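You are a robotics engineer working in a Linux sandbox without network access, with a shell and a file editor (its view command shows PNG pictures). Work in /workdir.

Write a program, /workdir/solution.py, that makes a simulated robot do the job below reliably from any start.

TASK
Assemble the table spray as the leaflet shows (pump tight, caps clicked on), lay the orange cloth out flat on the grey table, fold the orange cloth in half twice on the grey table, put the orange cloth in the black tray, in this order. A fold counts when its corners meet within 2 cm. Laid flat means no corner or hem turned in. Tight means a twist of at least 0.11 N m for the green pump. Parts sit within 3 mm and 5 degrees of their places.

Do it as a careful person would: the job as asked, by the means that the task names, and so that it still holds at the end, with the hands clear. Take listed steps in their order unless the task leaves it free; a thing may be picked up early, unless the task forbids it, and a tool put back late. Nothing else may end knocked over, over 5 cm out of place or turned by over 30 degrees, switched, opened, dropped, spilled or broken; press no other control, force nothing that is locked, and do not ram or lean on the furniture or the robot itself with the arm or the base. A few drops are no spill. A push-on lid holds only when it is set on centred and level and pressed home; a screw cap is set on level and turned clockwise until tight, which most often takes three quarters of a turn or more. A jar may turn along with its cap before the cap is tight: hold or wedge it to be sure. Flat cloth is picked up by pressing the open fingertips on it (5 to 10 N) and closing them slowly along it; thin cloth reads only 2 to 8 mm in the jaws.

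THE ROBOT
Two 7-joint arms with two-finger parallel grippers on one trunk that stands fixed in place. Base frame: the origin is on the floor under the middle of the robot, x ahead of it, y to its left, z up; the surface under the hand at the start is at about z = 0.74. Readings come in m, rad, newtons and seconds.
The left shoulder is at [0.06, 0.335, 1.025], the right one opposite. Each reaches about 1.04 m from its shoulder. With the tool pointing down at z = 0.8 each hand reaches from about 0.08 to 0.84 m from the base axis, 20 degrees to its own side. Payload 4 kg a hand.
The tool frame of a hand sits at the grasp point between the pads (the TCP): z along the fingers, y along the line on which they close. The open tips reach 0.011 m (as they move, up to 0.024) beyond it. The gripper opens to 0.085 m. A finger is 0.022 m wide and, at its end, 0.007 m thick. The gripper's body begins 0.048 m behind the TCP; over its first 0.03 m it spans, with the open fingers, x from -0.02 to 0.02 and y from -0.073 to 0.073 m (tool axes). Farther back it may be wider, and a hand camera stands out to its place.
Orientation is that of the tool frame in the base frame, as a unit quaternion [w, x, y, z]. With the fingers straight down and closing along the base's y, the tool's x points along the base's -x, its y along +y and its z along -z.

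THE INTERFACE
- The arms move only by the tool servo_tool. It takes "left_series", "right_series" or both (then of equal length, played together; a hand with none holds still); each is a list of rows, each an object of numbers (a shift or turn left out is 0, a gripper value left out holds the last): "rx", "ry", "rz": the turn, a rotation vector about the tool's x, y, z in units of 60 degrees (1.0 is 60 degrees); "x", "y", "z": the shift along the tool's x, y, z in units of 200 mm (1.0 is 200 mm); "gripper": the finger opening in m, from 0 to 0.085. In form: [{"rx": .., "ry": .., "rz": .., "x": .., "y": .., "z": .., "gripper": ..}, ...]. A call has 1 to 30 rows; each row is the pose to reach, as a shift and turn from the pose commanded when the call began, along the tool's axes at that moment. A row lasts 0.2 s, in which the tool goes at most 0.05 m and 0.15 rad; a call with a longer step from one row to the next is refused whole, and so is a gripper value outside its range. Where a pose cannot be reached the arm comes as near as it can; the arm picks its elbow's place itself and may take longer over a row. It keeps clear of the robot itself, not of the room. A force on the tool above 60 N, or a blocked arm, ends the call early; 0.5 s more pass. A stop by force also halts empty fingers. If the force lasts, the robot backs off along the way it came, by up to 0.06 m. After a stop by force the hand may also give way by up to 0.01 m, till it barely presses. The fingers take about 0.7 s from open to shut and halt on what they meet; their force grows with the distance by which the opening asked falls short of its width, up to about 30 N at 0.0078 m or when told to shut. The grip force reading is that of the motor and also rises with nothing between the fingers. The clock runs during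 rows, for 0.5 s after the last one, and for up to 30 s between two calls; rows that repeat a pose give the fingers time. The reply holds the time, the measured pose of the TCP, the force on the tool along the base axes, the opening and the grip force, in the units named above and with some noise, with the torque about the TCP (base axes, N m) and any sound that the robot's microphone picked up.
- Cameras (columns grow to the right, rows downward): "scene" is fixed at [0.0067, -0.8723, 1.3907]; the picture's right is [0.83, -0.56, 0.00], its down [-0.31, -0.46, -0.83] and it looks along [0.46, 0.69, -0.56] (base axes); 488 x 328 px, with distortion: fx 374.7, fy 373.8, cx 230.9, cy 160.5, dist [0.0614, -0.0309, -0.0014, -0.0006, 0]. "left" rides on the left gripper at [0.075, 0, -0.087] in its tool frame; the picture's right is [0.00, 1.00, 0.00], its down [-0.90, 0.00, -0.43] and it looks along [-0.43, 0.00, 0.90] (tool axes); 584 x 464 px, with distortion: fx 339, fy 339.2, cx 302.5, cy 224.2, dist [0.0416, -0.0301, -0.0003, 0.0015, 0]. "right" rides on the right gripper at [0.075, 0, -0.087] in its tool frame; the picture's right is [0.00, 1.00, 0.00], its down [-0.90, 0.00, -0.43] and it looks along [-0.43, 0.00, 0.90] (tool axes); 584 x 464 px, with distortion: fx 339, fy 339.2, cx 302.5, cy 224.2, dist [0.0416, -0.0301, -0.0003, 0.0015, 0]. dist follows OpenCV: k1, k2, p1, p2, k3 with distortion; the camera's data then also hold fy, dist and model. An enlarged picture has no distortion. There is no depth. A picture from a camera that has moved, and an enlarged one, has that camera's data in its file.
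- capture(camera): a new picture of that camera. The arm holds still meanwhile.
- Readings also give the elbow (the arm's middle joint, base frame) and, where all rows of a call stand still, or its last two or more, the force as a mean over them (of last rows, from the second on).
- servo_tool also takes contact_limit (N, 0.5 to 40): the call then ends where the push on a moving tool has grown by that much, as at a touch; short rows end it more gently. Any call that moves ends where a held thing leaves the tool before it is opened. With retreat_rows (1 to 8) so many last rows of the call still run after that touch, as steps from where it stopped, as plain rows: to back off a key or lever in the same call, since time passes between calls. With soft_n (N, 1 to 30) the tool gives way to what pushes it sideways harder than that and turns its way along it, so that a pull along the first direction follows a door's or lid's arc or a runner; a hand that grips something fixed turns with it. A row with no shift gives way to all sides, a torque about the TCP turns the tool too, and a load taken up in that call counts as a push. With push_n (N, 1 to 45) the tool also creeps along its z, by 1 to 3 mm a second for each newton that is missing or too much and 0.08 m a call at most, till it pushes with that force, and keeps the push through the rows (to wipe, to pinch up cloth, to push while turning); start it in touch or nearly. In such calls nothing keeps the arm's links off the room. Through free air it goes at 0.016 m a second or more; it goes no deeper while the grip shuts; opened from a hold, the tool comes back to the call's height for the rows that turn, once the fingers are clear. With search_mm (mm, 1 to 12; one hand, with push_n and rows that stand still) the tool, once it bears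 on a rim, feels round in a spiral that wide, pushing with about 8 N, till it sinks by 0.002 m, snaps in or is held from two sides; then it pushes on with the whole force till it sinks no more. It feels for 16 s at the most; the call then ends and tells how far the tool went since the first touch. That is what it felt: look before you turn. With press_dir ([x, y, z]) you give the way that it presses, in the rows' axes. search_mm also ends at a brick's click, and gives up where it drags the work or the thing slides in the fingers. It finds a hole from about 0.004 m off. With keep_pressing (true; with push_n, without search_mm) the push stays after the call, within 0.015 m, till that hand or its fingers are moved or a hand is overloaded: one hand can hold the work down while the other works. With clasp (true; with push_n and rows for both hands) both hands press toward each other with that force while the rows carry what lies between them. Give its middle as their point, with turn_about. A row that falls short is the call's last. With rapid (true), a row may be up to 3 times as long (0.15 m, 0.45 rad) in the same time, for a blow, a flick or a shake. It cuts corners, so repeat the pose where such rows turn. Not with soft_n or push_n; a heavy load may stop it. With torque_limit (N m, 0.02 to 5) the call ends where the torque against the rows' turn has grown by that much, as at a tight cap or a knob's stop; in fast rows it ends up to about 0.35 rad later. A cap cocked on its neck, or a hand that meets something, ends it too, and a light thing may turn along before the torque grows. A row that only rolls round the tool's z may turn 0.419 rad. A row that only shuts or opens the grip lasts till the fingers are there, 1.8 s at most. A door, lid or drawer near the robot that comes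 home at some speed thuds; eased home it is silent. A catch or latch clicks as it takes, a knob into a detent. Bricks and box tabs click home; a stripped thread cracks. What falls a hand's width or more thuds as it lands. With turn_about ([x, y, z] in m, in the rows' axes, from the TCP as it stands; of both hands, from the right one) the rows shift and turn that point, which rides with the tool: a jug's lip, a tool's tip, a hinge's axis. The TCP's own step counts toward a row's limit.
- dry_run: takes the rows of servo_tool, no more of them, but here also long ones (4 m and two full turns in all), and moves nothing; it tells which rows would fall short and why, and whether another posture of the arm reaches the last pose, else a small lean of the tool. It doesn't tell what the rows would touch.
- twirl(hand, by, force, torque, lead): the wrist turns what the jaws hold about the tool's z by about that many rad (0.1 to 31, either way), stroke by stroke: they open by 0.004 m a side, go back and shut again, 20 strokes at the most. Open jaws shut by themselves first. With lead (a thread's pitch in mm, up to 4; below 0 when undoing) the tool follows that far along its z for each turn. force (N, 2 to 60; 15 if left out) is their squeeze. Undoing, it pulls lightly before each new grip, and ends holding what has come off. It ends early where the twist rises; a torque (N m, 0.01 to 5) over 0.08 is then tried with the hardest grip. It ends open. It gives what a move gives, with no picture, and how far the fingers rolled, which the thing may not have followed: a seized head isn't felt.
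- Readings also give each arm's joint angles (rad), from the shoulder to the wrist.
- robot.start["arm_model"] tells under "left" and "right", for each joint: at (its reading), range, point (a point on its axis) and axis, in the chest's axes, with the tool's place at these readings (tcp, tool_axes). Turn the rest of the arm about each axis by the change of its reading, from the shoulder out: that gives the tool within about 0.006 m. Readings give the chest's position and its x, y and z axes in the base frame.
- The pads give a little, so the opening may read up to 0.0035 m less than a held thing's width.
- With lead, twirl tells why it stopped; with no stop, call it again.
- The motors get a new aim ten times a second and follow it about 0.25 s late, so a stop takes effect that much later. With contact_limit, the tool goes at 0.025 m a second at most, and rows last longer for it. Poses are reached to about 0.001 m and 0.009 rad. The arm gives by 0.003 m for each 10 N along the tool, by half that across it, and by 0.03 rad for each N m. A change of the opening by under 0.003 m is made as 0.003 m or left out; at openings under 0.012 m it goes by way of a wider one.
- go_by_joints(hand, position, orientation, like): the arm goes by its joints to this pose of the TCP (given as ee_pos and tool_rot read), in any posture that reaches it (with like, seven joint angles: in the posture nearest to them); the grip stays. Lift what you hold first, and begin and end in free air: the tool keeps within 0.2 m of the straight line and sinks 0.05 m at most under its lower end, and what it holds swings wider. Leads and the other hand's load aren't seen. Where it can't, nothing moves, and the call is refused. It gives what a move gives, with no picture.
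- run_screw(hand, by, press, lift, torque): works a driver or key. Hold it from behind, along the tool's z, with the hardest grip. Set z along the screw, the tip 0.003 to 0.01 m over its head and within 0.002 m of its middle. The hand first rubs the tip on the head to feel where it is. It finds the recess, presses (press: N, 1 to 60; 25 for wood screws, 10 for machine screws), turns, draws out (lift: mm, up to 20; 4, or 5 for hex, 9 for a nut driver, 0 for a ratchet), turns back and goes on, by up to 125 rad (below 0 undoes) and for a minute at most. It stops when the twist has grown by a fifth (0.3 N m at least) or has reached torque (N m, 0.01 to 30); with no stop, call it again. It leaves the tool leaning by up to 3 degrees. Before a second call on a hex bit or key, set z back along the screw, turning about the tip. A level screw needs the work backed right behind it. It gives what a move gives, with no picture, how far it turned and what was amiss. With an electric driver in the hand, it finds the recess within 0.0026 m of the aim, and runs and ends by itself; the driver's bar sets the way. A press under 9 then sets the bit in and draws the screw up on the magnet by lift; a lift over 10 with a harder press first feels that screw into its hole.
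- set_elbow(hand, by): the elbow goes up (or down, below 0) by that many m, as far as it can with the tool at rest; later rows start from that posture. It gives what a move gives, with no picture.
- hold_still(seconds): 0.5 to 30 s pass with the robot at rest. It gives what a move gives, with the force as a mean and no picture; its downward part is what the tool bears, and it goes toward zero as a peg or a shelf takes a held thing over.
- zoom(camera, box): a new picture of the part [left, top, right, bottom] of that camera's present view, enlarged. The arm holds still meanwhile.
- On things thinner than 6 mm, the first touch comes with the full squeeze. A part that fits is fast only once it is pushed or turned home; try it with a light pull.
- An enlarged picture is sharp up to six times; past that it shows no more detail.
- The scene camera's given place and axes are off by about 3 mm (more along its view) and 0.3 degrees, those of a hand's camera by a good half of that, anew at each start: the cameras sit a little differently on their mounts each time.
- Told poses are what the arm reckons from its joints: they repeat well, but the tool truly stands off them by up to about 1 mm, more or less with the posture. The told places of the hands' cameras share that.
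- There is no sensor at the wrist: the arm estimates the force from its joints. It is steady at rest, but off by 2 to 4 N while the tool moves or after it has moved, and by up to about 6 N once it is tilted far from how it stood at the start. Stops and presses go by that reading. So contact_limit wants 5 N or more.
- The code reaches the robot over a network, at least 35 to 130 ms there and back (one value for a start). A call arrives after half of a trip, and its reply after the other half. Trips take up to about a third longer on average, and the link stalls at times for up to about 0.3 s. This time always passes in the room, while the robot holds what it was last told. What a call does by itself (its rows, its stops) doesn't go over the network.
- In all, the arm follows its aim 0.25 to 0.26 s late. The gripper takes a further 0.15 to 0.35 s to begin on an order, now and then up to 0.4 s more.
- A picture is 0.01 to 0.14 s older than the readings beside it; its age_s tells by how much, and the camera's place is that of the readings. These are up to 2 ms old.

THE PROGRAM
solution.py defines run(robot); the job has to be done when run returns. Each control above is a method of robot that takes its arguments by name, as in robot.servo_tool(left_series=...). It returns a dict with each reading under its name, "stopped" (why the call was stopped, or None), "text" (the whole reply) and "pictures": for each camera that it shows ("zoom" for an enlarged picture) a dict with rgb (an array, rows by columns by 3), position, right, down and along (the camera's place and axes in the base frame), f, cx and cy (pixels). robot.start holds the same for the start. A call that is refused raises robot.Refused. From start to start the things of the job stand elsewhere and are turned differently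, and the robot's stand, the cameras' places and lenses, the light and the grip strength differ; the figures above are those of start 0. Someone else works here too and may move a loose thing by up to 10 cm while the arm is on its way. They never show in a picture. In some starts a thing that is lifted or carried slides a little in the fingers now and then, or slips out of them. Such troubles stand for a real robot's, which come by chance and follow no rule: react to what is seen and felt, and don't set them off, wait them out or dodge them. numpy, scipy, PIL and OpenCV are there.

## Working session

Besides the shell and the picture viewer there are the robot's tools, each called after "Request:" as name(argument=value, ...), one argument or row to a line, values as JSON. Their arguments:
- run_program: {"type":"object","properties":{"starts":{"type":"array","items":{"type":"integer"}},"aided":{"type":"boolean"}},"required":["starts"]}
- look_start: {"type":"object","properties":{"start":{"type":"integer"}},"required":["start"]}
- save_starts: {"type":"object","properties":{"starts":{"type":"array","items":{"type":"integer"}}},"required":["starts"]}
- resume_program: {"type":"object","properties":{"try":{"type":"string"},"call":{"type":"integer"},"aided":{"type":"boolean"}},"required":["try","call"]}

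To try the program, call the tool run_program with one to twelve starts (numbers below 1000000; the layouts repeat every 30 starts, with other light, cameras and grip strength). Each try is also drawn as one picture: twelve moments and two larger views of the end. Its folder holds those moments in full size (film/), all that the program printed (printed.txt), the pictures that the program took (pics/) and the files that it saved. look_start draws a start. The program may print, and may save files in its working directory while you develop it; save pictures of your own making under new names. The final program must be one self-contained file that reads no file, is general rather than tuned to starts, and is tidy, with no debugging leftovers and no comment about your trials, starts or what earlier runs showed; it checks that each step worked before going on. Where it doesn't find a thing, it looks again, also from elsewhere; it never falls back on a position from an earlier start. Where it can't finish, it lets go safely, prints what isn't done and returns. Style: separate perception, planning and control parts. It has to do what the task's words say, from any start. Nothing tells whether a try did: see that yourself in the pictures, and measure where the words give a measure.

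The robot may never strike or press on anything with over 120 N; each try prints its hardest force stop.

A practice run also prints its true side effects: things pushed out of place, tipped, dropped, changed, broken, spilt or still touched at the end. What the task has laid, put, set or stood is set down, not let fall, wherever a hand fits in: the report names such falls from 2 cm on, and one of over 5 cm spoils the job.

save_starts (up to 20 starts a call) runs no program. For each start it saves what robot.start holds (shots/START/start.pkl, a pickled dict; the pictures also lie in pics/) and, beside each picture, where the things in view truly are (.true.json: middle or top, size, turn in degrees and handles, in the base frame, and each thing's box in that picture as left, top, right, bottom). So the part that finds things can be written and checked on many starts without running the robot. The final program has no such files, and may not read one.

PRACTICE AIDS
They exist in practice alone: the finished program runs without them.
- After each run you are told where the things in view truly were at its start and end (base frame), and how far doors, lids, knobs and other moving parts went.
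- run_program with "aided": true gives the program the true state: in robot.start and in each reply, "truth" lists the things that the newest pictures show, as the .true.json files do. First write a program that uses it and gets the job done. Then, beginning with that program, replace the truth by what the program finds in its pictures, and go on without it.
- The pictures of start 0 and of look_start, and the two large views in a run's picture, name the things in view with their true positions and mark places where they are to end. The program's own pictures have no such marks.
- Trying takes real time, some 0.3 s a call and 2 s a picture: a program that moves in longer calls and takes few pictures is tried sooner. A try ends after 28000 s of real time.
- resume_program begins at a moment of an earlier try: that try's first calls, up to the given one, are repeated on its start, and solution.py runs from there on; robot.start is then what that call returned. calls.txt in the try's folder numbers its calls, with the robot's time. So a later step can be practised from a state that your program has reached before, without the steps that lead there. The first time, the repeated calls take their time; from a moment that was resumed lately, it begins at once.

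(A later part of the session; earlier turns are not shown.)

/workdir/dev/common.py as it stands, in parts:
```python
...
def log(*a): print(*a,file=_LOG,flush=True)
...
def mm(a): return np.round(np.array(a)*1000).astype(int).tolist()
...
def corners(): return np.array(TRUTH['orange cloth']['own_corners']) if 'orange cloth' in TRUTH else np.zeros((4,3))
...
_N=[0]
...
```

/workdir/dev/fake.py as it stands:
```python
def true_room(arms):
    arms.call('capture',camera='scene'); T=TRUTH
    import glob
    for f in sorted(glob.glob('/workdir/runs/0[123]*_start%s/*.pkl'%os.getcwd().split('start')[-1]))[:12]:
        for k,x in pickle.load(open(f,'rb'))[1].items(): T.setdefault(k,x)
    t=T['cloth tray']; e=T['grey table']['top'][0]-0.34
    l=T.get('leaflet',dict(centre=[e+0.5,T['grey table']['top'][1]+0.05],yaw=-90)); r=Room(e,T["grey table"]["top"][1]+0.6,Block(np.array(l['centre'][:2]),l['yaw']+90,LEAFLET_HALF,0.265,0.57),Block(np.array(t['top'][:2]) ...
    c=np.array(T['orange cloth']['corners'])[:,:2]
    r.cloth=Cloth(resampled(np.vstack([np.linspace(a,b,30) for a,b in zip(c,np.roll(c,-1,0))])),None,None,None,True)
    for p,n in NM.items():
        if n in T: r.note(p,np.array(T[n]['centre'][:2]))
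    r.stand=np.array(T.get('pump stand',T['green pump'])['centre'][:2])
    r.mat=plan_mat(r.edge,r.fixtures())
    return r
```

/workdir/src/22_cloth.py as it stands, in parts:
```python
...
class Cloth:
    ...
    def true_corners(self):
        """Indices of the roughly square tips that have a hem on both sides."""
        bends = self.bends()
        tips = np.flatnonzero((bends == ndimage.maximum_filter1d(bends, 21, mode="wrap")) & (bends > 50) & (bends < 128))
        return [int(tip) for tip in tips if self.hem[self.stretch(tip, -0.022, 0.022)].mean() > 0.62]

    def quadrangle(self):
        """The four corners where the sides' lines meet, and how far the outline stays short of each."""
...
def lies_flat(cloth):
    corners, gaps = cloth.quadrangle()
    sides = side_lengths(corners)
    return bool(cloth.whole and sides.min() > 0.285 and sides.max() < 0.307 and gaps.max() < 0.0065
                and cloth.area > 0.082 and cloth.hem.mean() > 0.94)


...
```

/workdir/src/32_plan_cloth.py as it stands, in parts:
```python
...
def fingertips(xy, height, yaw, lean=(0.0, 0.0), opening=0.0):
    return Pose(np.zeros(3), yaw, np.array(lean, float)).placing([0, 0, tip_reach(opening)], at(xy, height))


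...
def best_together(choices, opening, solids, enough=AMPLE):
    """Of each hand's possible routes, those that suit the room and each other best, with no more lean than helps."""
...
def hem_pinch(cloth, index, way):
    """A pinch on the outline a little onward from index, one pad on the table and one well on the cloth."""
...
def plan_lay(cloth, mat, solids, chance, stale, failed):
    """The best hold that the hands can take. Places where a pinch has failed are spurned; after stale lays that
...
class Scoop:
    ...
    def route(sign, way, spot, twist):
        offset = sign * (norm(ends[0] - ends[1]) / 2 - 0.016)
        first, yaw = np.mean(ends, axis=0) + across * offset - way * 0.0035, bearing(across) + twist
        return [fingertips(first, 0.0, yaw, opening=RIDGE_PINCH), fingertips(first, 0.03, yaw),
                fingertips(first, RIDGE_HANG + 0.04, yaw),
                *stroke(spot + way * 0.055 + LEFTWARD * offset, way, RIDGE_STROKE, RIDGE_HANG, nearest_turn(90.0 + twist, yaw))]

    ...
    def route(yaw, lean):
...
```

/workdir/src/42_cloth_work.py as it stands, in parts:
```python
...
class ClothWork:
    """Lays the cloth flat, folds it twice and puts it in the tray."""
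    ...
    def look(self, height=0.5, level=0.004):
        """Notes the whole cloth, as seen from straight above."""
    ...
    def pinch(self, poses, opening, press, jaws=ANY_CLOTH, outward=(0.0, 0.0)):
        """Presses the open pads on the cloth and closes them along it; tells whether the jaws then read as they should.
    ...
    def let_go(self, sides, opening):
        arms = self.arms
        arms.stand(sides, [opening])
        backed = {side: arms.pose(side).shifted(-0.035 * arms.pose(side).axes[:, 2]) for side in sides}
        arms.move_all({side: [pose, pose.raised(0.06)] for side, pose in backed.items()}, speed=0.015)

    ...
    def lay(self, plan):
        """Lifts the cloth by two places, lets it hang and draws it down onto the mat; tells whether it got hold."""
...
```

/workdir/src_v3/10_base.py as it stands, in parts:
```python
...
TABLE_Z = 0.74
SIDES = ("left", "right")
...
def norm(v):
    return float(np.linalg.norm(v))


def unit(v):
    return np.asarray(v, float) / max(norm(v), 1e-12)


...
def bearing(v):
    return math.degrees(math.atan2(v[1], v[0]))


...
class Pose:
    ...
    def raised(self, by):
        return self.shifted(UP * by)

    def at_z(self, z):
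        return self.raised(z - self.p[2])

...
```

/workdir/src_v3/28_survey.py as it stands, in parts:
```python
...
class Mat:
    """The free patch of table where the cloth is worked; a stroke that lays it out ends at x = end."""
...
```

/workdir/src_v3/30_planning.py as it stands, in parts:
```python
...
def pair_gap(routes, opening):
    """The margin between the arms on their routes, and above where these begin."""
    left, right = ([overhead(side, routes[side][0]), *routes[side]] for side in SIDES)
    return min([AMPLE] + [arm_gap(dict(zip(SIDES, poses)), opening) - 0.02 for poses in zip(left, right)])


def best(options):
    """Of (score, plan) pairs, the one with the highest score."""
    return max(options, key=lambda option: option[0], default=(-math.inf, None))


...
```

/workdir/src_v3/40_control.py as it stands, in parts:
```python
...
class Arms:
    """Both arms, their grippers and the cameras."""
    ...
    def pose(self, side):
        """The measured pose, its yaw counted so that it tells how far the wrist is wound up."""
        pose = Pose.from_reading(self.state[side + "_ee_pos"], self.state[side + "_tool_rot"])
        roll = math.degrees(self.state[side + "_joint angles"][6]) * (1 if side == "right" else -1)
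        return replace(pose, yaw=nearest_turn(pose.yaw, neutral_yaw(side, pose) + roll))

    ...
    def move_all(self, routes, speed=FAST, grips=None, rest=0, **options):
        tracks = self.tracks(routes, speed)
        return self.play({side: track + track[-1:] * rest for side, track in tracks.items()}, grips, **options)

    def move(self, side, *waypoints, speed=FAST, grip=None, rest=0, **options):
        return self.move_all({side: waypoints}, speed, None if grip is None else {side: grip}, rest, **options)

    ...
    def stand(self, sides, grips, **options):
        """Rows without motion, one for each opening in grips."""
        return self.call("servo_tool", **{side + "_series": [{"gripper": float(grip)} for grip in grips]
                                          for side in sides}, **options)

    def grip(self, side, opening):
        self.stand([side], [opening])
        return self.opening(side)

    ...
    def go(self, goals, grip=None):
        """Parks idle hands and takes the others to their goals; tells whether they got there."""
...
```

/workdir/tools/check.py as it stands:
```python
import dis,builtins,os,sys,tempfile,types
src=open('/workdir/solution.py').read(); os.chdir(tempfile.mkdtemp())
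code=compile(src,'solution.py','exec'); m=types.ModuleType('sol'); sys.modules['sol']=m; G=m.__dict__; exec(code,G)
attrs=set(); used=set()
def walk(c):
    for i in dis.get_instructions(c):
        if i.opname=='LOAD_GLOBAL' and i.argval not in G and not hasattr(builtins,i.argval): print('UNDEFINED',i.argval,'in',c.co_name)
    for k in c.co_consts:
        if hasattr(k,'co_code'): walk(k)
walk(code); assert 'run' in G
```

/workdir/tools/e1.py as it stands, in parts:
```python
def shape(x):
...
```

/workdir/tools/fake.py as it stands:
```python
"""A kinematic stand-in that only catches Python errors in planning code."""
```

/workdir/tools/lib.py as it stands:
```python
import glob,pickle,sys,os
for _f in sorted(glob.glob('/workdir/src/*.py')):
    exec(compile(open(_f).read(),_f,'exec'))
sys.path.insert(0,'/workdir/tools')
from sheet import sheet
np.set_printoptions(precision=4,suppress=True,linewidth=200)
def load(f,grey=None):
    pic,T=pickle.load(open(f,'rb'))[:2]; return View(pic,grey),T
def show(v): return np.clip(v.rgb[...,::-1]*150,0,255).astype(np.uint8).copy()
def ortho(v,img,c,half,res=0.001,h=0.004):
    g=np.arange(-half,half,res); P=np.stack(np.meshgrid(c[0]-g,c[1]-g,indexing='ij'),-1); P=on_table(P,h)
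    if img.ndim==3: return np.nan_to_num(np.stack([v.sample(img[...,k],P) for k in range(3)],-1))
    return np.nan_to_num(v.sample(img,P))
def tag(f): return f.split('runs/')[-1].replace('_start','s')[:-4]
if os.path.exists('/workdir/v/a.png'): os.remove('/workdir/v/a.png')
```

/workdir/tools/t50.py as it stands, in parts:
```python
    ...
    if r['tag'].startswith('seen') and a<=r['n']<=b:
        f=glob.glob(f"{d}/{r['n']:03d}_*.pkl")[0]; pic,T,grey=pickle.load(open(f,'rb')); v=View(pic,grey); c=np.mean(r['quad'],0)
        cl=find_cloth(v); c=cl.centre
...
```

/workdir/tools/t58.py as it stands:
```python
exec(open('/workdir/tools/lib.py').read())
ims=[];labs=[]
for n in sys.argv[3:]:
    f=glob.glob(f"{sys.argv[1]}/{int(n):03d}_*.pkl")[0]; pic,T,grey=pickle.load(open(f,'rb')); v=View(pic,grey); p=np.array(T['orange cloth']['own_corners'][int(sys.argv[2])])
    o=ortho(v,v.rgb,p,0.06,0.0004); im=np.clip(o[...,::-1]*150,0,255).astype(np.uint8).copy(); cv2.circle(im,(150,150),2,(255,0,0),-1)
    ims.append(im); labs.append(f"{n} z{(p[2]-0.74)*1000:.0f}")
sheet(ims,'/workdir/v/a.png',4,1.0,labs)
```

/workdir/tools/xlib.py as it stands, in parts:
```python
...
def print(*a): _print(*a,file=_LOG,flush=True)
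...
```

View /workdir/v/a.png

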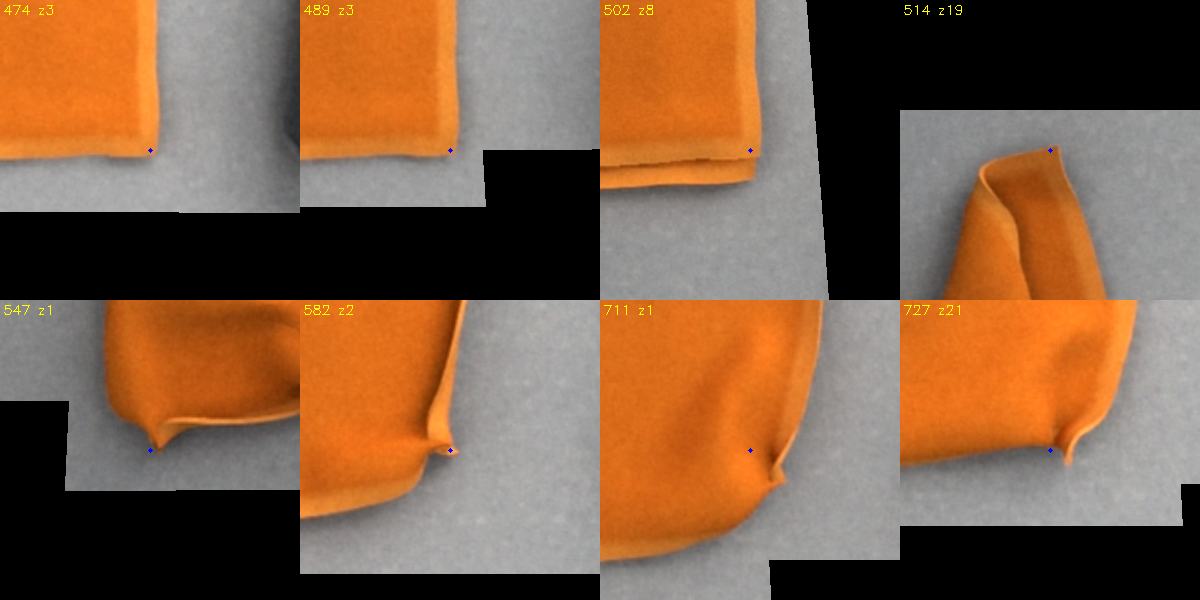

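```bash
cd /workdir; cat > dev/k1.py <<'E'
def run(robot):
    arms=Arms(robot); room=true_room(arms); room.mat=Mat(0.505,0.06); W=ClothWork(arms,room); CTX.update(stage='lay')
    def state(tag):
        c=W.look(); C=corners(); log('RESULT',tag,lies_flat(c),mm([norm(C[1]-C[0]),norm(C[1]-C[2])]),mm(C[1,2]-TABLE_Z),'n',_N[0]); return c
    def tip(c):
        q,g=c.quadrangle(); k=int(np.argmin(np.linalg.norm(q-corners()[1,:2],axis=1))); i=int(np.argmin(np.linalg.norm(c.outline-corners()[1,:2],axis=1)))
        return c.outline[i],unit(c.outline[i]-c.centre),i
    def nip(c,inside,turn,opening,press):
        p,out,_=tip(c); xy=p-out*inside
        m,r=best(best_together({s:[[fingertips(xy,0.0,bearing(out)+turn+t,opening=opening),fingertips(xy+out*0.02,0.02,bearing(out)+turn+t)] for t in(0,180)]},opening,W.solids) for s in SIDES)
        if W.pinch({s:x[0] for s,x in r.items()},opening,press):
            arms.move_all({s:x[1:] for s,x in r.items()},speed=0.01); W.let_go(r,0.04)
    def wipe(c,press):
        p,out,_=tip(c); yaw=bearing(out)
        m,r=best(best_together({s:[[fingertips(p-out*0.05,0.0,yaw+t),fingertips(p+out*0.03,0.0,yaw+t)] for t in(0,180,90,270)]},0.0,W.solids) for s in SIDES)
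        (s,route),=r.items(); o=[x for x in SIDES if x!=s][0]
        hold=fingertips(c.centre-out*0.08,0.0,180.0,opening=0.05)
        log('gap',pair_gap({s:route,o:[hold,hold]},0.05))
        arms.go({s:route[0].raised(0.04),o:hold.raised(0.04)},0.05); arms.grip(s,0.0)
        arms.move(o,hold.raised(0.005),speed=0.012); arms.stand([o],[0.05]*6,push_n=20,keep_pressing=True)
        arms.move(s,route[0].raised(0.005),speed=0.012); arms.stand([s],[0.0]*6,push_n=press)
        arms.move(s,route[1].at_z(arms.pose(s).p[2]),speed=0.005,push_n=press)
        arms.move_all({h:[arms.pose(h).raised(0.06)] for h in SIDES},speed=0.015)
    try:
        c=state('start')
        for name,f in (('wipe5',lambda c:wipe(c,5)),('nip along',lambda c:nip(c,0.012,90,0.04,7)),('nip across',lambda c:nip(c,0.012,0,0.04,7)),('nip tip',lambda c:nip(c,0.0,90,0.03,7)),('nip tip across',lambda c:nip(c,0.004,0,0.03,7)),('wipe12',lambda c:wipe(c,12))):
            f(c); c=state(name)
            if lies_flat(c): break
    except Exception: log('FAILED',traceback.format_exc())
E
tools/build.sh dev/fake.py dev/k1.py; cat tools/build.sh; sed -i "s#runs/0\[123\]\*_start%s#runs/0[1236]*_start%s#" dev/fake.py; tools/build.sh dev/fake.py dev/k1.py; python -c "import solution"
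```

```text
#!/bin/bash
# build.sh [dev files...]: src only if none
cd /workdir
if [ $# -eq 0 ]; then cat src/*.py > solution.py; else cat src/*.py dev/common.py "$@" > solution.py; fi
python3 tools/check.py && date
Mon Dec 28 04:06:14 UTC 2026
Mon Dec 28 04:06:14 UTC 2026
```

Request:
resume_program(
  try="063_start163",
  call=582,
  aided=true,
)

```text
start 163: the program ran to its end; ended at 1790 s after 102 calls; force stops 0; side effects: wiping cloth is still touched; picture: runs/064_start163/film.png
truly, at the start (base frame, m): white mister bottle middle [0.424, 0.259, 0.803], turned -6.0 degrees; yellow neck ring middle [0.473, 0.333, 0.744], turned 42.0 degrees; green pump middle [0.35, 0.341, 0.809], turned -121.0 degrees; spray button middle [0.631, 0.387, 0.748], turned 74.0 degrees; blue cover middle [0.535, 0.168, 0.756], turned -140.0 degrees; orange cloth middle [0.406, 0.005, 0.755], its own corners [[0.512, 0.031, 0.752], [0.445, -0.045, 0.741], [0.461, -0.091, 0.747], [0.26, 0.072, 0.745]], 39% lying open; grey table top [0.53, 0.04, 0.74], turned -90.0 degrees; cloth tray top [0.334, -0.278, 0.744], turned -98.0 degrees; pump stand middle [0.35, 0.341, 0.786], turned -121.0 degrees; leaflet middle [0.708, 0.115, 0.873], turned -86.0 degrees; black tray middle [0.334, -0.278, 0.755], turned -98.0 degrees
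truly, at the end (base frame, m): white mister bottle middle [0.447, 0.411, 0.803], turned -6.0 degrees; yellow neck ring middle [0.448, 0.41, 0.847], turned 4.0 degrees; green pump middle [0.447, 0.411, 0.829], turned -150.0 degrees; blue cover middle [0.447, 0.411, 0.888], turned -141.0 degrees; orange cloth middle [0.272, -0.053, 0.744], its own corners [[0.402, -0.171, 0.767], [0.147, -0.193, 0.742], [0.162, 0.065, 0.757], [0.423, 0.089, 0.741]], 81% lying open; grey table top [0.53, 0.04, 0.74], turned -90.0 degrees; cloth tray top [0.336, -0.279, 0.744], turned -98.0 degrees; pump stand middle [0.35, 0.341, 0.786], turned -121.0 degrees
```

```bash
cd /workdir; grep -E "RESULT|FAILED|PINCH|gap |Error" -A0 runs/064*/log.txt | cut -c1-200
```

```text
RESULT start False [269, 287] 2 n 4
gap -0.13732308534723076
--
RESULT wipe5 False [262, 282] 1 n 20
--
PINCH True [5]
--
RESULT nip along False [261, 283] 2 n 35
--
PINCH True [5]
--
RESULT nip across False [253, 281] 3 n 48
--
PINCH True [2]
--
RESULT nip tip False [272, 281] 12 n 62
--
PINCH True [26]
--
RESULT nip tip across False [270, 282] 10 n 74
gap -0.0800869616448229
--
RESULT wipe12 False [257, 259] 2 n 102
```

```bash
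cd /workdir; ls runs/064*/*.pkl | xargs -n1 basename | tr '\n' ' '; python tools/t58.py runs/064_start163 1 4 20 35 48 62 74 102
```

```text
003_cap.pkl 004_zoom.pkl 017_cap.pkl 019_cap.pkl 020_zoom.pkl 031_cap.pkl 034_cap.pkl 035_zoom.pkl 047_cap.pkl 048_zoom.pkl 061_cap.pkl 062_zoom.pkl 073_cap.pkl 074_zoom.pkl 098_cap.pkl 101_cap.pkl 102_zoom.pkl 
```

View /workdir/v/a.png

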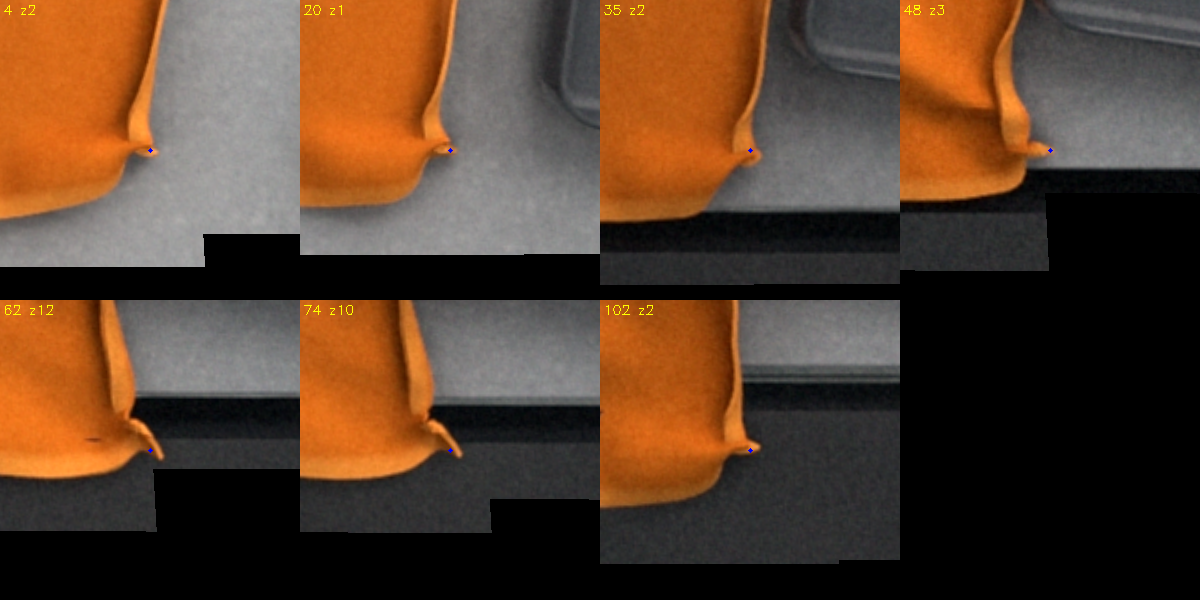

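```bash
cd /workdir; python - <<'E'
s=open('dev/k1.py').read(); i=s.index("    try:\n")
s=s[:i]+'''    def squash(c,press,inside,roll):
        p,out,_=tip(c); xy=p-out*inside
        m,r=best(best_together({s:[[fingertips(xy,0.0,t)] for t in(150,180,210)]},0.0,W.solids) for s in SIDES)
        (s,route),=r.items(); arms.go({s:route[0].raised(0.04)},0.0); arms.move(s,route[0].raised(0.008),speed=0.012)
        arms.stand([s],[0.0]*6,push_n=8); arms.stand([s],[0.0]*5,push_n=press)
        arms.move(s,arms.pose(s).raised(0.06),speed=0.015)
    def relay(c,way,off):
        p,out,i=tip(c); cs=c.true_corners(); n=len(c.outline); j=min((k for k in cs if (way*(k-i))%n>60),key=lambda k:(way*(k-i))%n)
        global ways_to_hold
        old=ways_to_hold; ways_to_hold=lambda cl:[(1.0,(hem_pinch(cl,i+way*off,way),hem_pinch(cl,j,-way)),0.26)]
        plan=plan_lay(c,W.mat,W.solids,W.chance,0,[]); ways_to_hold=old
        log('RESULT plan',plan is not None, plan and W.lay(plan))
    try:
        c=state('start')
        for name,f in (('squash',lambda c:squash(c,40,0.01,0)),('squash',lambda c:squash(c,40,0.018,0)),('relay+',lambda c:relay(c,1,-3)),('relay-',lambda c:relay(c,-1,-3)),('relay+',lambda c:relay(c,1,0)),('relay-',lambda c:relay(c,-1,0))):
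            f(c); c=state(name)
            if lies_flat(c): break
    except Exception: log('FAILED',traceback.format_exc())
'''
open('dev/k1.py','w').write(s)
E
tools/build.sh dev/fake.py dev/k1.py
```

```text
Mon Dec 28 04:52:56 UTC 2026
```

Request:
resume_program(
  try="063_start163",
  call=582,
  aided=true,
)

```text
start 163: the program ran to its end; ended at 1703 s after 74 calls; force stops 0; side effects: none; picture: runs/065_start163/film.png
truly, at the start (base frame, m): white mister bottle middle [0.424, 0.259, 0.803], turned -6.0 degrees; yellow neck ring middle [0.473, 0.333, 0.744], turned 42.0 degrees; green pump middle [0.35, 0.341, 0.809], turned -121.0 degrees; spray button middle [0.631, 0.387, 0.748], turned 74.0 degrees; blue cover middle [0.535, 0.168, 0.756], turned -140.0 degrees; orange cloth middle [0.406, 0.005, 0.755], its own corners [[0.512, 0.031, 0.752], [0.445, -0.045, 0.741], [0.461, -0.091, 0.747], [0.26, 0.072, 0.745]], 39% lying open; grey table top [0.53, 0.04, 0.74], turned -90.0 degrees; cloth tray top [0.334, -0.278, 0.744], turned -98.0 degrees; pump stand middle [0.35, 0.341, 0.786], turned -121.0 degrees; leaflet middle [0.708, 0.115, 0.873], turned -86.0 degrees; black tray middle [0.334, -0.278, 0.755], turned -98.0 degrees
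truly, at the end (base frame, m): white mister bottle middle [0.447, 0.411, 0.803], turned -6.0 degrees; yellow neck ring middle [0.448, 0.41, 0.847], turned 4.0 degrees; green pump middle [0.447, 0.411, 0.829], turned -150.0 degrees; blue cover middle [0.447, 0.411, 0.888], turned -141.0 degrees; orange cloth middle [0.401, 0.085, 0.742], its own corners [[0.536, -0.07, 0.741], [0.533, 0.196, 0.766], [0.268, 0.246, 0.741], [0.246, -0.05, 0.747]], 96% lying open; grey table top [0.53, 0.04, 0.74], turned -90.0 degrees; cloth tray top [0.334, -0.278, 0.744], turned -98.0 degrees; black tray middle [0.334, -0.278, 0.755], turned -98.0 degrees
```

```bash
cd /workdir; grep -E "RESULT|FAILED|PINCH|Error" runs/065*/log.txt | cut -c1-200; python tools/t58.py runs/065_start163 1 $(grep -E "RESULT.* n " runs/065*/log.txt | awk '{print $NF}')
```

```text
RESULT start False [269, 287] 2 n 4
RESULT squash False [269, 287] 1 n 12
RESULT squash False [270, 289] 1 n 20
PINCH True [4, 3]
RESULT plan True True
RESULT relay+ False [264, 269] 25 n 38
PINCH True [6, 3]
RESULT plan True True
RESULT relay- False [265, 270] 21 n 55
RESULT plan False None
RESULT relay+ False [265, 270] 21 n 58
PINCH True [8, 3]
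RESULT plan True True
RESULT relay- False [267, 271] 26 n 74
```

View /workdir/v/a.png

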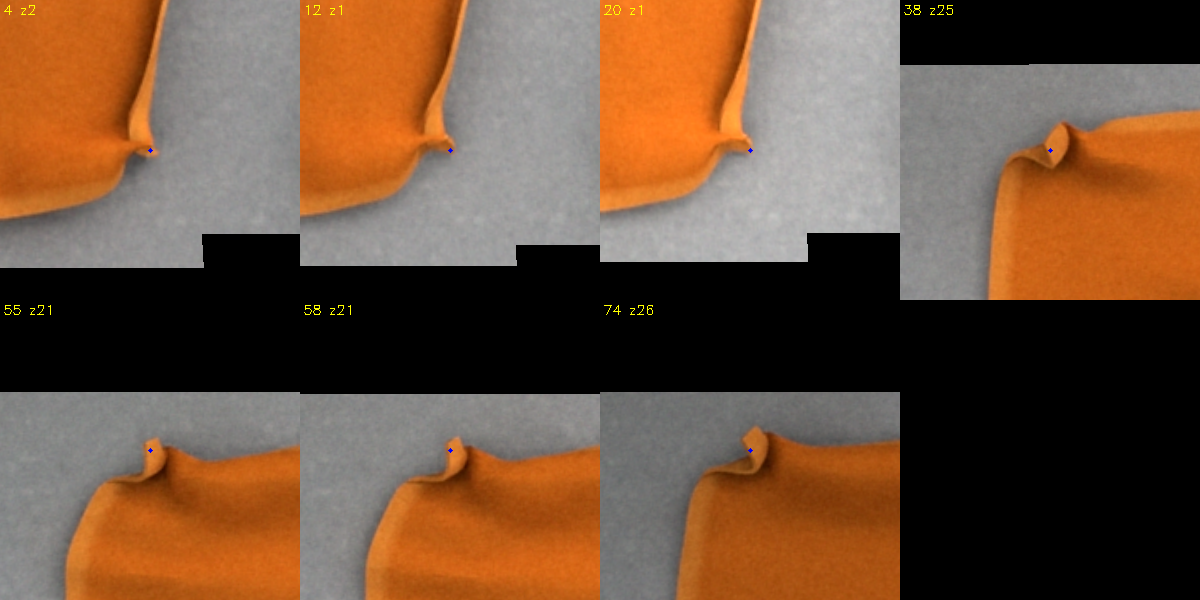

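```bash
cd /workdir; cat > tools/t59.py <<'E'
import glob,json,sys,numpy as np
n=np.linalg.norm; mm=lambda a:np.round(np.array(a)*1000).astype(int).tolist()
rows=[]
for pat,bias in (('runs/063*',0.0035),('runs/054*',None)):
 for d in sorted(glob.glob(pat)):
    R=[json.loads(l) for l in open(d+'/data.jsonl')]
    for i,r in enumerate(R):
        if r['tag']=='seenf1':
            C=np.array(r['C']); q=np.array(r['quad']); c=q.mean(0)
            j=max(k for k,x in enumerate(R[:i]) if x['tag'].startswith('seen')); flat=R[j]; pin=[x for x in R[:i] if x['tag']=='pinched'][-1]
            if not pin['ok']: continue
            F=np.array(flat['C']); Q=np.array(flat['quad']); w=np.sign(c[0]-C[:,0].mean())
            calls=[x for x in R[j:i] if x['tag']=='call' and len(x['hands'])==2]; shut=[x for x in calls if x['hands']['left'][3]<0.012][0]
            for s,(sgn,h) in enumerate(((1,'left'),(-1,'right'))):
                idx=np.flatnonzero(np.sign(F[:,1]-F[:,1].mean())==sgn); near,far=idx[np.argsort(F[idx,0])]
                qq=Q[np.sign(Q[:,1]-Q[:,1].mean())==sgn]; qq=qq[np.argsort(qq[:,0])]
                u=(F[far,:2]-F[near,:2]); L=n(u); u/=L
                pos=(np.array(shut['hands'][h][:2])-(F[far,:2]+F[near,:2])/2)@u
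                e=(C[far,0]-C[near,0])*w   # far half is shorter by e
                if abs(e)<0.03 and w>0: rows.append([e,L,n(qq[1]-qq[0]),pos,F[near,2]-0.74,F[far,2]-0.74,pin['jaws'][s],sgn,float(C[far,2]>C[near,2]),((qq.mean(0)-(F[far,:2]+F[near,:2])/2)@u)])
X=np.array(rows); names='e L Lq pos znear zfar jaw sgn fartop quadmid'.split()
print(len(X)); 
for k in range(X.shape[1]): print(names[k],np.round(X[:,k].mean()*1000,1),np.round(X[:,k].std()*1000,1),'corr',np.round(np.corrcoef(X[:,0],X[:,k])[0,1],2))
for cols in ([1],[2],[3],[1,3],[2,3],[1,3,4,5,6,7]):
    A=np.c_[X[:,cols]-X[:,cols].mean(0),np.ones(len(X))]; b=np.linalg.lstsq(A,X[:,0],rcond=None)[0]; print([names[c] for c in cols],b.round(3),(X[:,0]-A@b).std().round(4))
print(sorted(zip(mm(X[:,2]),mm(X[:,0]))))
E
python tools/t59.py
```

```text
115
e -0.8 8.6 corr 1.0
L 292.8 2.9 corr 0.13
Lq 292.9 2.9 corr 0.2
pos -1.4 2.5 corr 0.66
znear 3.8 3.9 corr -0.14
zfar 6.4 4.1 corr -0.12
jaw 5.8 2.0 corr -0.27
sgn 8.7 1000.0 corr -0.0
fartop 104.3 305.7 corr 0.15
quadmid 0.0 2.2 corr 0.64
['L'] [ 0.378 -0.001] 0.0085
['Lq'] [ 0.573 -0.001] 0.0084
['pos'] [ 2.28e+00 -1.00e-03] 0.0065
['L', 'pos'] [ 1.690e-01  2.258e+00 -1.000e-03] 0.0065
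['Lq', 'pos'] [ 2.880e-01  2.229e+00 -1.000e-03] 0.0064
['L', 'pos', 'znear', 'zfar', 'jaw', 'sgn'] [ 3.310e-01  2.611e+00  4.010e-01 -4.910e-01 -9.200e-02  0.000e+00
 -1.000e-03] 0.006
[(286, -22), (286, 5), (287, -21), (287, -10), (287, 1), (287, 13), (288, -7), (288, -3), (289, -19), (289, -10), (289, -9), (289, -6), (289, -1), (289, 8), (289, 9), (290, -20), (290, -18), (290, -10), (290, 3), (290, 3), (290, 3), (290, 12), (290, 14), (291, -21), (291, -13), (291, -7), (291, -7), (291, -6), (291, -5), (291, -2), (291, 0), (291, 1), (291, 3), (291, 5), (291, 7), (291, 8), (292, -21), (292, -7), (292, -7), (292, -4), (292, 0), (292, 1), (292, 5), (292, 5), (292, 5), (292, 7), (292, 11), (292, 14), (293, -15), (293, -9), (293, -7), (293, -7), (293, -6), (293, -3), (293, -2), (293, 2), (293, 2), (293, 3), (293, 3), (293, 7), (293, 7), (293, 7), (293, 8), (293, 8), (294, -9), (294, -6), (294, -3), (294, 1), (294, 2), (294, 2), (294, 2), (294, 2), (294, 3), (294, 4), (294, 5), (294, 5), (294, 12), (294, 13), (295, -13), (295, -10), (295, -8), (295, -7), (295, -7), (295, -5), (295, -5), (295, -4), (295, 2), (295, 2), (295, 3), (295, 3), (295, 4), (295, 4), (295, 4), (295, 6), (295, 10), (296, -16), (296, -11), (296, -8), (296, 0), (296, 2), (296, 2), (296, 2), (297, -3), (297, 1), (297, 3), (297, 5), (297, 5), (297, 27), (298, -12), (298, 1), (298, 2), (298, 4), (298, 7), (300, -1), (300, 3)]
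```

```bash
cd /workdir; cat > tools/t60.py <<'E'
exec(open('/workdir/tools/lib.py').read())
import json
mm=lambda a:str(np.round(np.array(a)*1000,1).tolist()).replace(' ','')
for d in sorted(glob.glob(sys.argv[1])):
    R=[json.loads(l) for l in open(d+'/data.jsonl')]; out=[]
    for r in R:
        if r['tag'] in('seenlay','seenf1') and (r['open'] or 0)>=0.99 and r['tag']=='seenlay' and max(r['gaps'])<0.0065 and r['hem']>0.94:
            pic=pickle.load(open(glob.glob(f"{d}/{r['n']:03d}_*.pkl")[0],'rb'))[0]
            L=[l for l in open(d+'/log.txt') if l.startswith('  [') and int(l[3:l.index(']')])<r['n']][-1]; side=L.split()[3]
            out.append(f"{side} h{pic['position'][2]-0.74:.2f} r{bearing(pic['right']):.0f} "+mm(np.mean(r['quad'],0)-np.mean(r['C'],0)[:2]))
    print(d[-3:],' | '.join(out))
E
python tools/t60.py 'runs/063*'; python tools/t60.py 'runs/054*'; cat src/20_view.py src/41_survey.py
```

```text
152 R h0.50 r-90 [1.5,1.1] | R h0.50 r-90 [0.1,0.2] | R h0.50 r-90 [1.6,1.8]
154 L h0.50 r-90 [1.1,1.4]
157 L h0.50 r-90 [-4.6,3.6] | L h0.50 r-90 [0.1,1.8] | L h0.50 r-90 [-1.4,1.4]
158 R h0.50 r-90 [0.4,-1.1] | R h0.50 r-90 [0.8,-1.5] | R h0.50 r-90 [1.2,-3.4]
159 L h0.50 r-90 [0.4,-0.9] | L h0.50 r-90 [1.2,-0.8] | L h0.50 r-90 [0.5,-1.5]
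161 L h0.50 r-90 [-2.5,-2.3] | L h0.50 r-90 [-0.0,-3.8] | L h0.55 r-90 [-0.9,-2.2]
163 L h0.50 r-90 [-1.1,-4.9] | L h0.50 r-90 [-2.9,-2.0] | L h0.55 r-90 [-0.1,0.8] | L h0.50 r-90 [-1.8,-1.9]
166 L h0.50 r-90 [-3.6,-0.9] | L h0.50 r-90 [-1.9,-0.8]
168 R h0.50 r-90 [2.3,1.2] | R h0.50 r-90 [3.3,0.8]
171 L h0.55 r-90 [-1.2,0.9] | L h0.50 r-90 [-2.5,1.6] | L h0.50 r-90 [-3.2,2.8]
173 L h0.50 r-90 [3.1,-0.2] | L h0.50 r-90 [1.9,-0.8]
179 R h0.55 r-90 [-1.2,3.2] | R h0.50 r-90 [-0.7,2.3] | R h0.55 r-90 [-2.4,1.6] | R h0.50 r-90 [-0.7,1.9]
120 R h0.50 r-90 [0.6,1.9]
121 L h0.50 r-90 [0.9,1.4] | L h0.50 r-90 [1.6,-0.7] | L h0.50 r-90 [0.0,-0.6] | L h0.50 r-90 [2.3,0.2]
122 R h0.50 r-90 [0.8,1.7] | R h0.55 r-90 [0.3,0.1]
127 L h0.50 r-90 [0.7,1.5] | L h0.50 r-90 [0.5,2.4] | L h0.50 r-90 [0.6,1.3]
128 R h0.50 r-90 [-2.1,-2.0] | R h0.50 r-90 [0.0,-1.9] | R h0.50 r-90 [-1.4,-1.7]
130 L h0.50 r-90 [2.4,-3.3] | R h0.50 r-90 [2.4,-3.2] | R h0.50 r-90 [1.6,-3.5]
133 L h0.50 r-90 [2.6,-0.8] | L h0.50 r-90 [2.5,0.4] | L h0.50 r-90 [2.4,1.0]
134 L h0.50 r-90 [2.9,0.4] | L h0.55 r-90 [0.8,-1.0]
135 L h0.50 r-90 [-0.4,-1.4] | L h0.50 r-90 [0.3,-2.0] | L h0.50 r-90 [0.0,-2.3]
136 L h0.55 r-90 [-2.1,-1.9] | L h0.50 r-90 [-6.3,0.6] | L h0.50 r-90 [-3.3,-2.3]
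138 
141 

# ======================================================================================
# Perception: pictures
# ======================================================================================


class View:
    """One picture with its camera; colours are balanced so that the table is a neutral grey of about 1."""

    def __init__(self, picture, grey=None):
        self.origin = np.array(picture["position"], float)
        self.axes = np.array([picture["right"], picture["down"], picture["along"]], float)
        self.matrix = np.array([[picture["f"], 0, picture["cx"]], [0, picture.get("fy", picture["f"]), picture["cy"]],
                                [0, 0, 1.0]])
        self.lens = np.zeros(5) if picture.get("dist") is None else np.array(picture["dist"], float)
        rgb = np.asarray(picture["rgb"], np.float32)
        self.clear = self._beside_fingers(*rgb.shape[:2])
        self.grey = self._table_grey(rgb) if grey is None else grey
        self.rgb = rgb / self.grey

    def _beside_fingers(self, rows, columns):
        """The pixels that open fingers leave free."""
        x = (np.arange(columns) - self.matrix[0, 2]) / self.matrix[0, 0]
        y = (np.arange(rows) - self.matrix[1, 2])[:, None] / self.matrix[1, 1]
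        return (y < 0.12) | ((np.abs(x) < 0.31) & (y < 0.6))

    def _table_grey(self, rgb):
        pixels = cv2.blur(rgb, (5, 5))[::4, ::4][self.clear[::4, ::4]]
        pixels = pixels[np.ptp(pixels, axis=1) < 0.3 * pixels.max(axis=1)]
        level = pixels.mean(axis=1)
        return np.median(pixels[level >= np.median(level)], axis=0).astype(np.float32)

    def project(self, points):
        local = (np.atleast_2d(points) - self.origin) @ self.axes.T
        x, y = (np.clip(local[:, k] / np.maximum(local[:, 2], 1e-3), -1.6, 1.6) for k in (0, 1))
        k1, k2, p1, p2, k3 = self.lens
        square = np.minimum(x * x + y * y, 1.5)
        swell = 1 + square * (k1 + square * (k2 + square * k3))
        bent = np.c_[x * swell + 2 * p1 * x * y + p2 * (square + 2 * x * x),
                     y * swell + p1 * (square + 2 * y * y) + 2 * p2 * x * y]
        return bent * np.diag(self.matrix)[:2] + self.matrix[:2, 2]

    def rays(self, pixels):
        flat = cv2.undistortPoints(np.array(pixels, float).reshape(-1, 1, 2), self.matrix, self.lens).reshape(-1, 2)
        rays = np.c_[flat, np.ones(len(flat))] @ self.axes
        return rays / np.linalg.norm(rays, axis=1, keepdims=True)

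    def on_level(self, pixels, height):
        """Where the pixels' rays meet the level so high above the table."""
        rays = self.rays(pixels)
        return self.origin[:2] + rays[:, :2] * (TABLE_Z + height - self.origin[2]) / np.minimum(rays[:, 2:], -1e-3)

    def sample(self, image, points):
        """The image's values at points (any shape by 3); NaN where they are out of sight."""
        pixels = self.project(points.reshape(-1, 3))[:, ::-1].T
        seen = ndimage.map_coordinates(self.clear.astype(np.uint8), pixels, order=0) > 0
        values = ndimage.map_coordinates(image.astype(np.float32), pixels, order=1, mode="nearest")
        return np.where(seen, values, np.nan).reshape(points.shape[:-1])

    def box_round(self, points, margin=6):
        pixels = self.project(points)
        low, high = pixels.min(axis=0) - margin, pixels.max(axis=0) + margin
        size = np.array(self.rgb.shape[1::-1]) - 1
        return [int(value) for value in (*np.clip(low, 0, size - 20), *np.clip(high, 20, size))]

    def orange(self):
        red, green, blue = np.moveaxis(cv2.GaussianBlur(self.rgb, (0, 0), 1.0), 2, 0) + 0.01
        return (blue < 0.42 * red) & (green < 0.70 * red) & (red > 0.15) & self.clear


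def on_table(xy, height=0.0):
    """Points (any shape by 2) lifted to a level."""
    xy = np.asarray(xy, float)
    return np.concatenate([xy, np.full((*xy.shape[:-1], 1), TABLE_Z + height)], axis=-1)
VIEW_SHIFTS = ((0.0, 0.0), (-0.06, 0.05), (0.04, 0.1))


def mirrored(pose):
    """The left hand's pose, and its like for the right hand."""
    return {"left": [pose], "right": [replace(pose, p=pose.p * [1, -1, 1])]}


def look_ahead(arms):
    """Finds the leaflet in pairs of pictures taken a little apart."""
    for x, z, lean in ((0.42, 1.08, 30.0), (0.46, 1.12, 20.0), (0.36, 1.05, 40.0)):
        views = []
        for y in (0.12, 0.24):
            arms.move_all(mirrored(Pose(np.array([x, y, z]), 0.0, AHEAD * lean)))
            views.append([arms.capture(side) for side in SIDES])
        leaflet = find_leaflet(np.vstack([stereo_points(*pair) for pair in zip(*views)]))
        if leaflet is not None:
            return leaflet
    raise Trouble("the leaflet is nowhere to be seen")


def look_down(arms, sides, shift=(0.0, 0.0)):
    """Pictures of each hand's half of the table."""
    views = {side: [] for side in sides}
    for spot in ((0.60, 0.36), (0.40, 0.38), (0.42, 0.15), (0.61, 0.15)):
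        routes = mirrored(Pose(np.zeros(3), 180.0, AHEAD * 20).placing(CAMERA_AT, at(np.add(spot, shift), 0.44)))
        arms.go({side: routes[side][0] for side in sides})
        for side in sides:
            views[side].append(arms.capture(side))
    return views


def note_part(room, views, part, mark=None, height=None, ruled_out=()):
    """Notes where the part, or the mark on top of it, shows most clearly, if that is clear enough."""
    solids = [room.leaflet] + [Post(xy, 0.02, 0.0) for xy in ruled_out]
    clearness, xy = find_part(views, mark or part, (room.edge, -0.12), (0.8, 0.62), solids, height)
    if clearness > CLEAR_MARK:
        room.note(part, xy)


def survey(arms):
    leaflet = look_ahead(arms)
    for shift in VIEW_SHIFTS:
        views = look_down(arms, SIDES, shift)
        every = views["left"] + views["right"]
        room = Room(find_edge(every, AHEAD, 0.1, 0.5), -(find_edge(every, -LEFTWARD, -0.75, -0.4) or -0.65), leaflet)
        clearness, room.tray = best(find_tray(view) for view in views["right"])
        room.cloth = best((cloth.whole + cloth.area, cloth) for cloth in map(find_cloth, every) if cloth is not None)[1]
        if room.edge and room.cloth and clearness > CLEAR_TRAY:
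            for part in PARTS:
                note_part(room, views["left"], part)
            if BOTTLE in room.places and PUMP in room.places:
                return room
    raise Trouble("not all of the job's things are to be seen")
```

```bash
cd /workdir; python - <<'E'
import pickle
for f in ('runs/063_start163/581_cap.pkl','runs/063_start163/582_zoom.pkl'):
    p=pickle.load(open(f,'rb'))[0]; print({k:v for k,v in p.items() if k!='rgb'},p['rgb'].shape)
E
cat tools/t12.py | head -30; cat src/43_assembly.py | sed -n '/def set_aside/,$p'
```

```text
{'position': array([0.3874, 0.0685, 1.2896]), 'right': array([-1.4e-03, -1.0e+00, -5.0e-04]), 'down': array([-0.9834,  0.0013,  0.1815]), 'along': array([-1.815e-01,  7.000e-04, -9.834e-01]), 'f': 339.0, 'cx': 302.5, 'cy': 224.2, 'fy': 339.2, 'dist': array([ 0.0416, -0.0301, -0.0003,  0.0015,  0.    ]), 'model': 'radial', 'age_s': 0.015} (464, 584, 3)
{'position': array([0.3875, 0.0684, 1.2895]), 'right': array([-0.001 , -1.    , -0.0011]), 'down': array([-9.833e-01,  8.000e-04,  1.817e-01]), 'along': array([-0.1817,  0.0012, -0.9833]), 'f': 724.6, 'cx': 291.2, 'cy': 376.9, 'age_s': 0.029} (462, 584, 3)
__name__='x'
exec(open('/workdir/tools/t6.py').read())
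import time
for i in range(30):
    room=room_of(i)
    if room is None: print(i,'-'); continue
    S=room.fixtures(); t=time.time(); mat=plan_mat(room.edge,S); c=mat.centre; S[1]=replace(S[1],hollow=True)
    sq=np.array([(x, y) for x in np.linspace(-1, 1, 7) for y in np.linspace(-1, 1, 7)]) * CLOTH_SIDE / 2
    s=f"{i:2d} e{room.edge:.2f} c{np.round(c,2)} room {[round(1000*float(x.distance(on_table(c+sq,0.005)).min())) for x in room.fixtures()]} top {1000*(c[0]-0.1475-room.edge):.0f}"
    m,r=plan_first_fold(rectangle(c,0.295,0.295),mat,room.tray,S); way=unit((r["left"][-1].p-r["left"][-4].p)[:2]); c2=(r['left'][-1].p[:2]+r['right'][-1].p[:2])/2-way*0.055
    s+=f" || {way[0]} {c2[0]-c[0]:+.2f} f1 {m*1000:+.0f}"
    m,(o,r)=plan_second_fold(rectangle(c2,0.147,0.295),S,END_SCOOP); s+=f" f2 {m*1000:+.0f} {list(r)[0][0]} {[round(norm(x[-1].lean)) for x in r.values()]}"
    m,(w,r)=plan_stow(rectangle(c2+LEFTWARD*0.074,0.147,0.147),-LEFTWARD,room.tray,S,SPINE_SCOOP); s+=f" st {m*1000:+.0f} {bearing(w):.0f} to {bearing(r[3].p-r[2].p):.0f}/{norm(r[3].p-r[2].p):.2f}"
    print(s,'%.1f'%(time.time()-t))
    def set_aside(self, mat):
        """Takes the finished spray out of the cloth's way."""
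        def worth(spot):
            return min(spot[1] - mat.y, 0.33)

        for _ in range(2):
            plan = next(plan_shift(self.room, worth), None) if worth(self.room.places[BOTTLE]) < 0.27 else None
            if plan is not None and worth(plan[0][-1]) > worth(self.room.places[BOTTLE]) + 0.02:
                self.shift_bottle(*plan)
```

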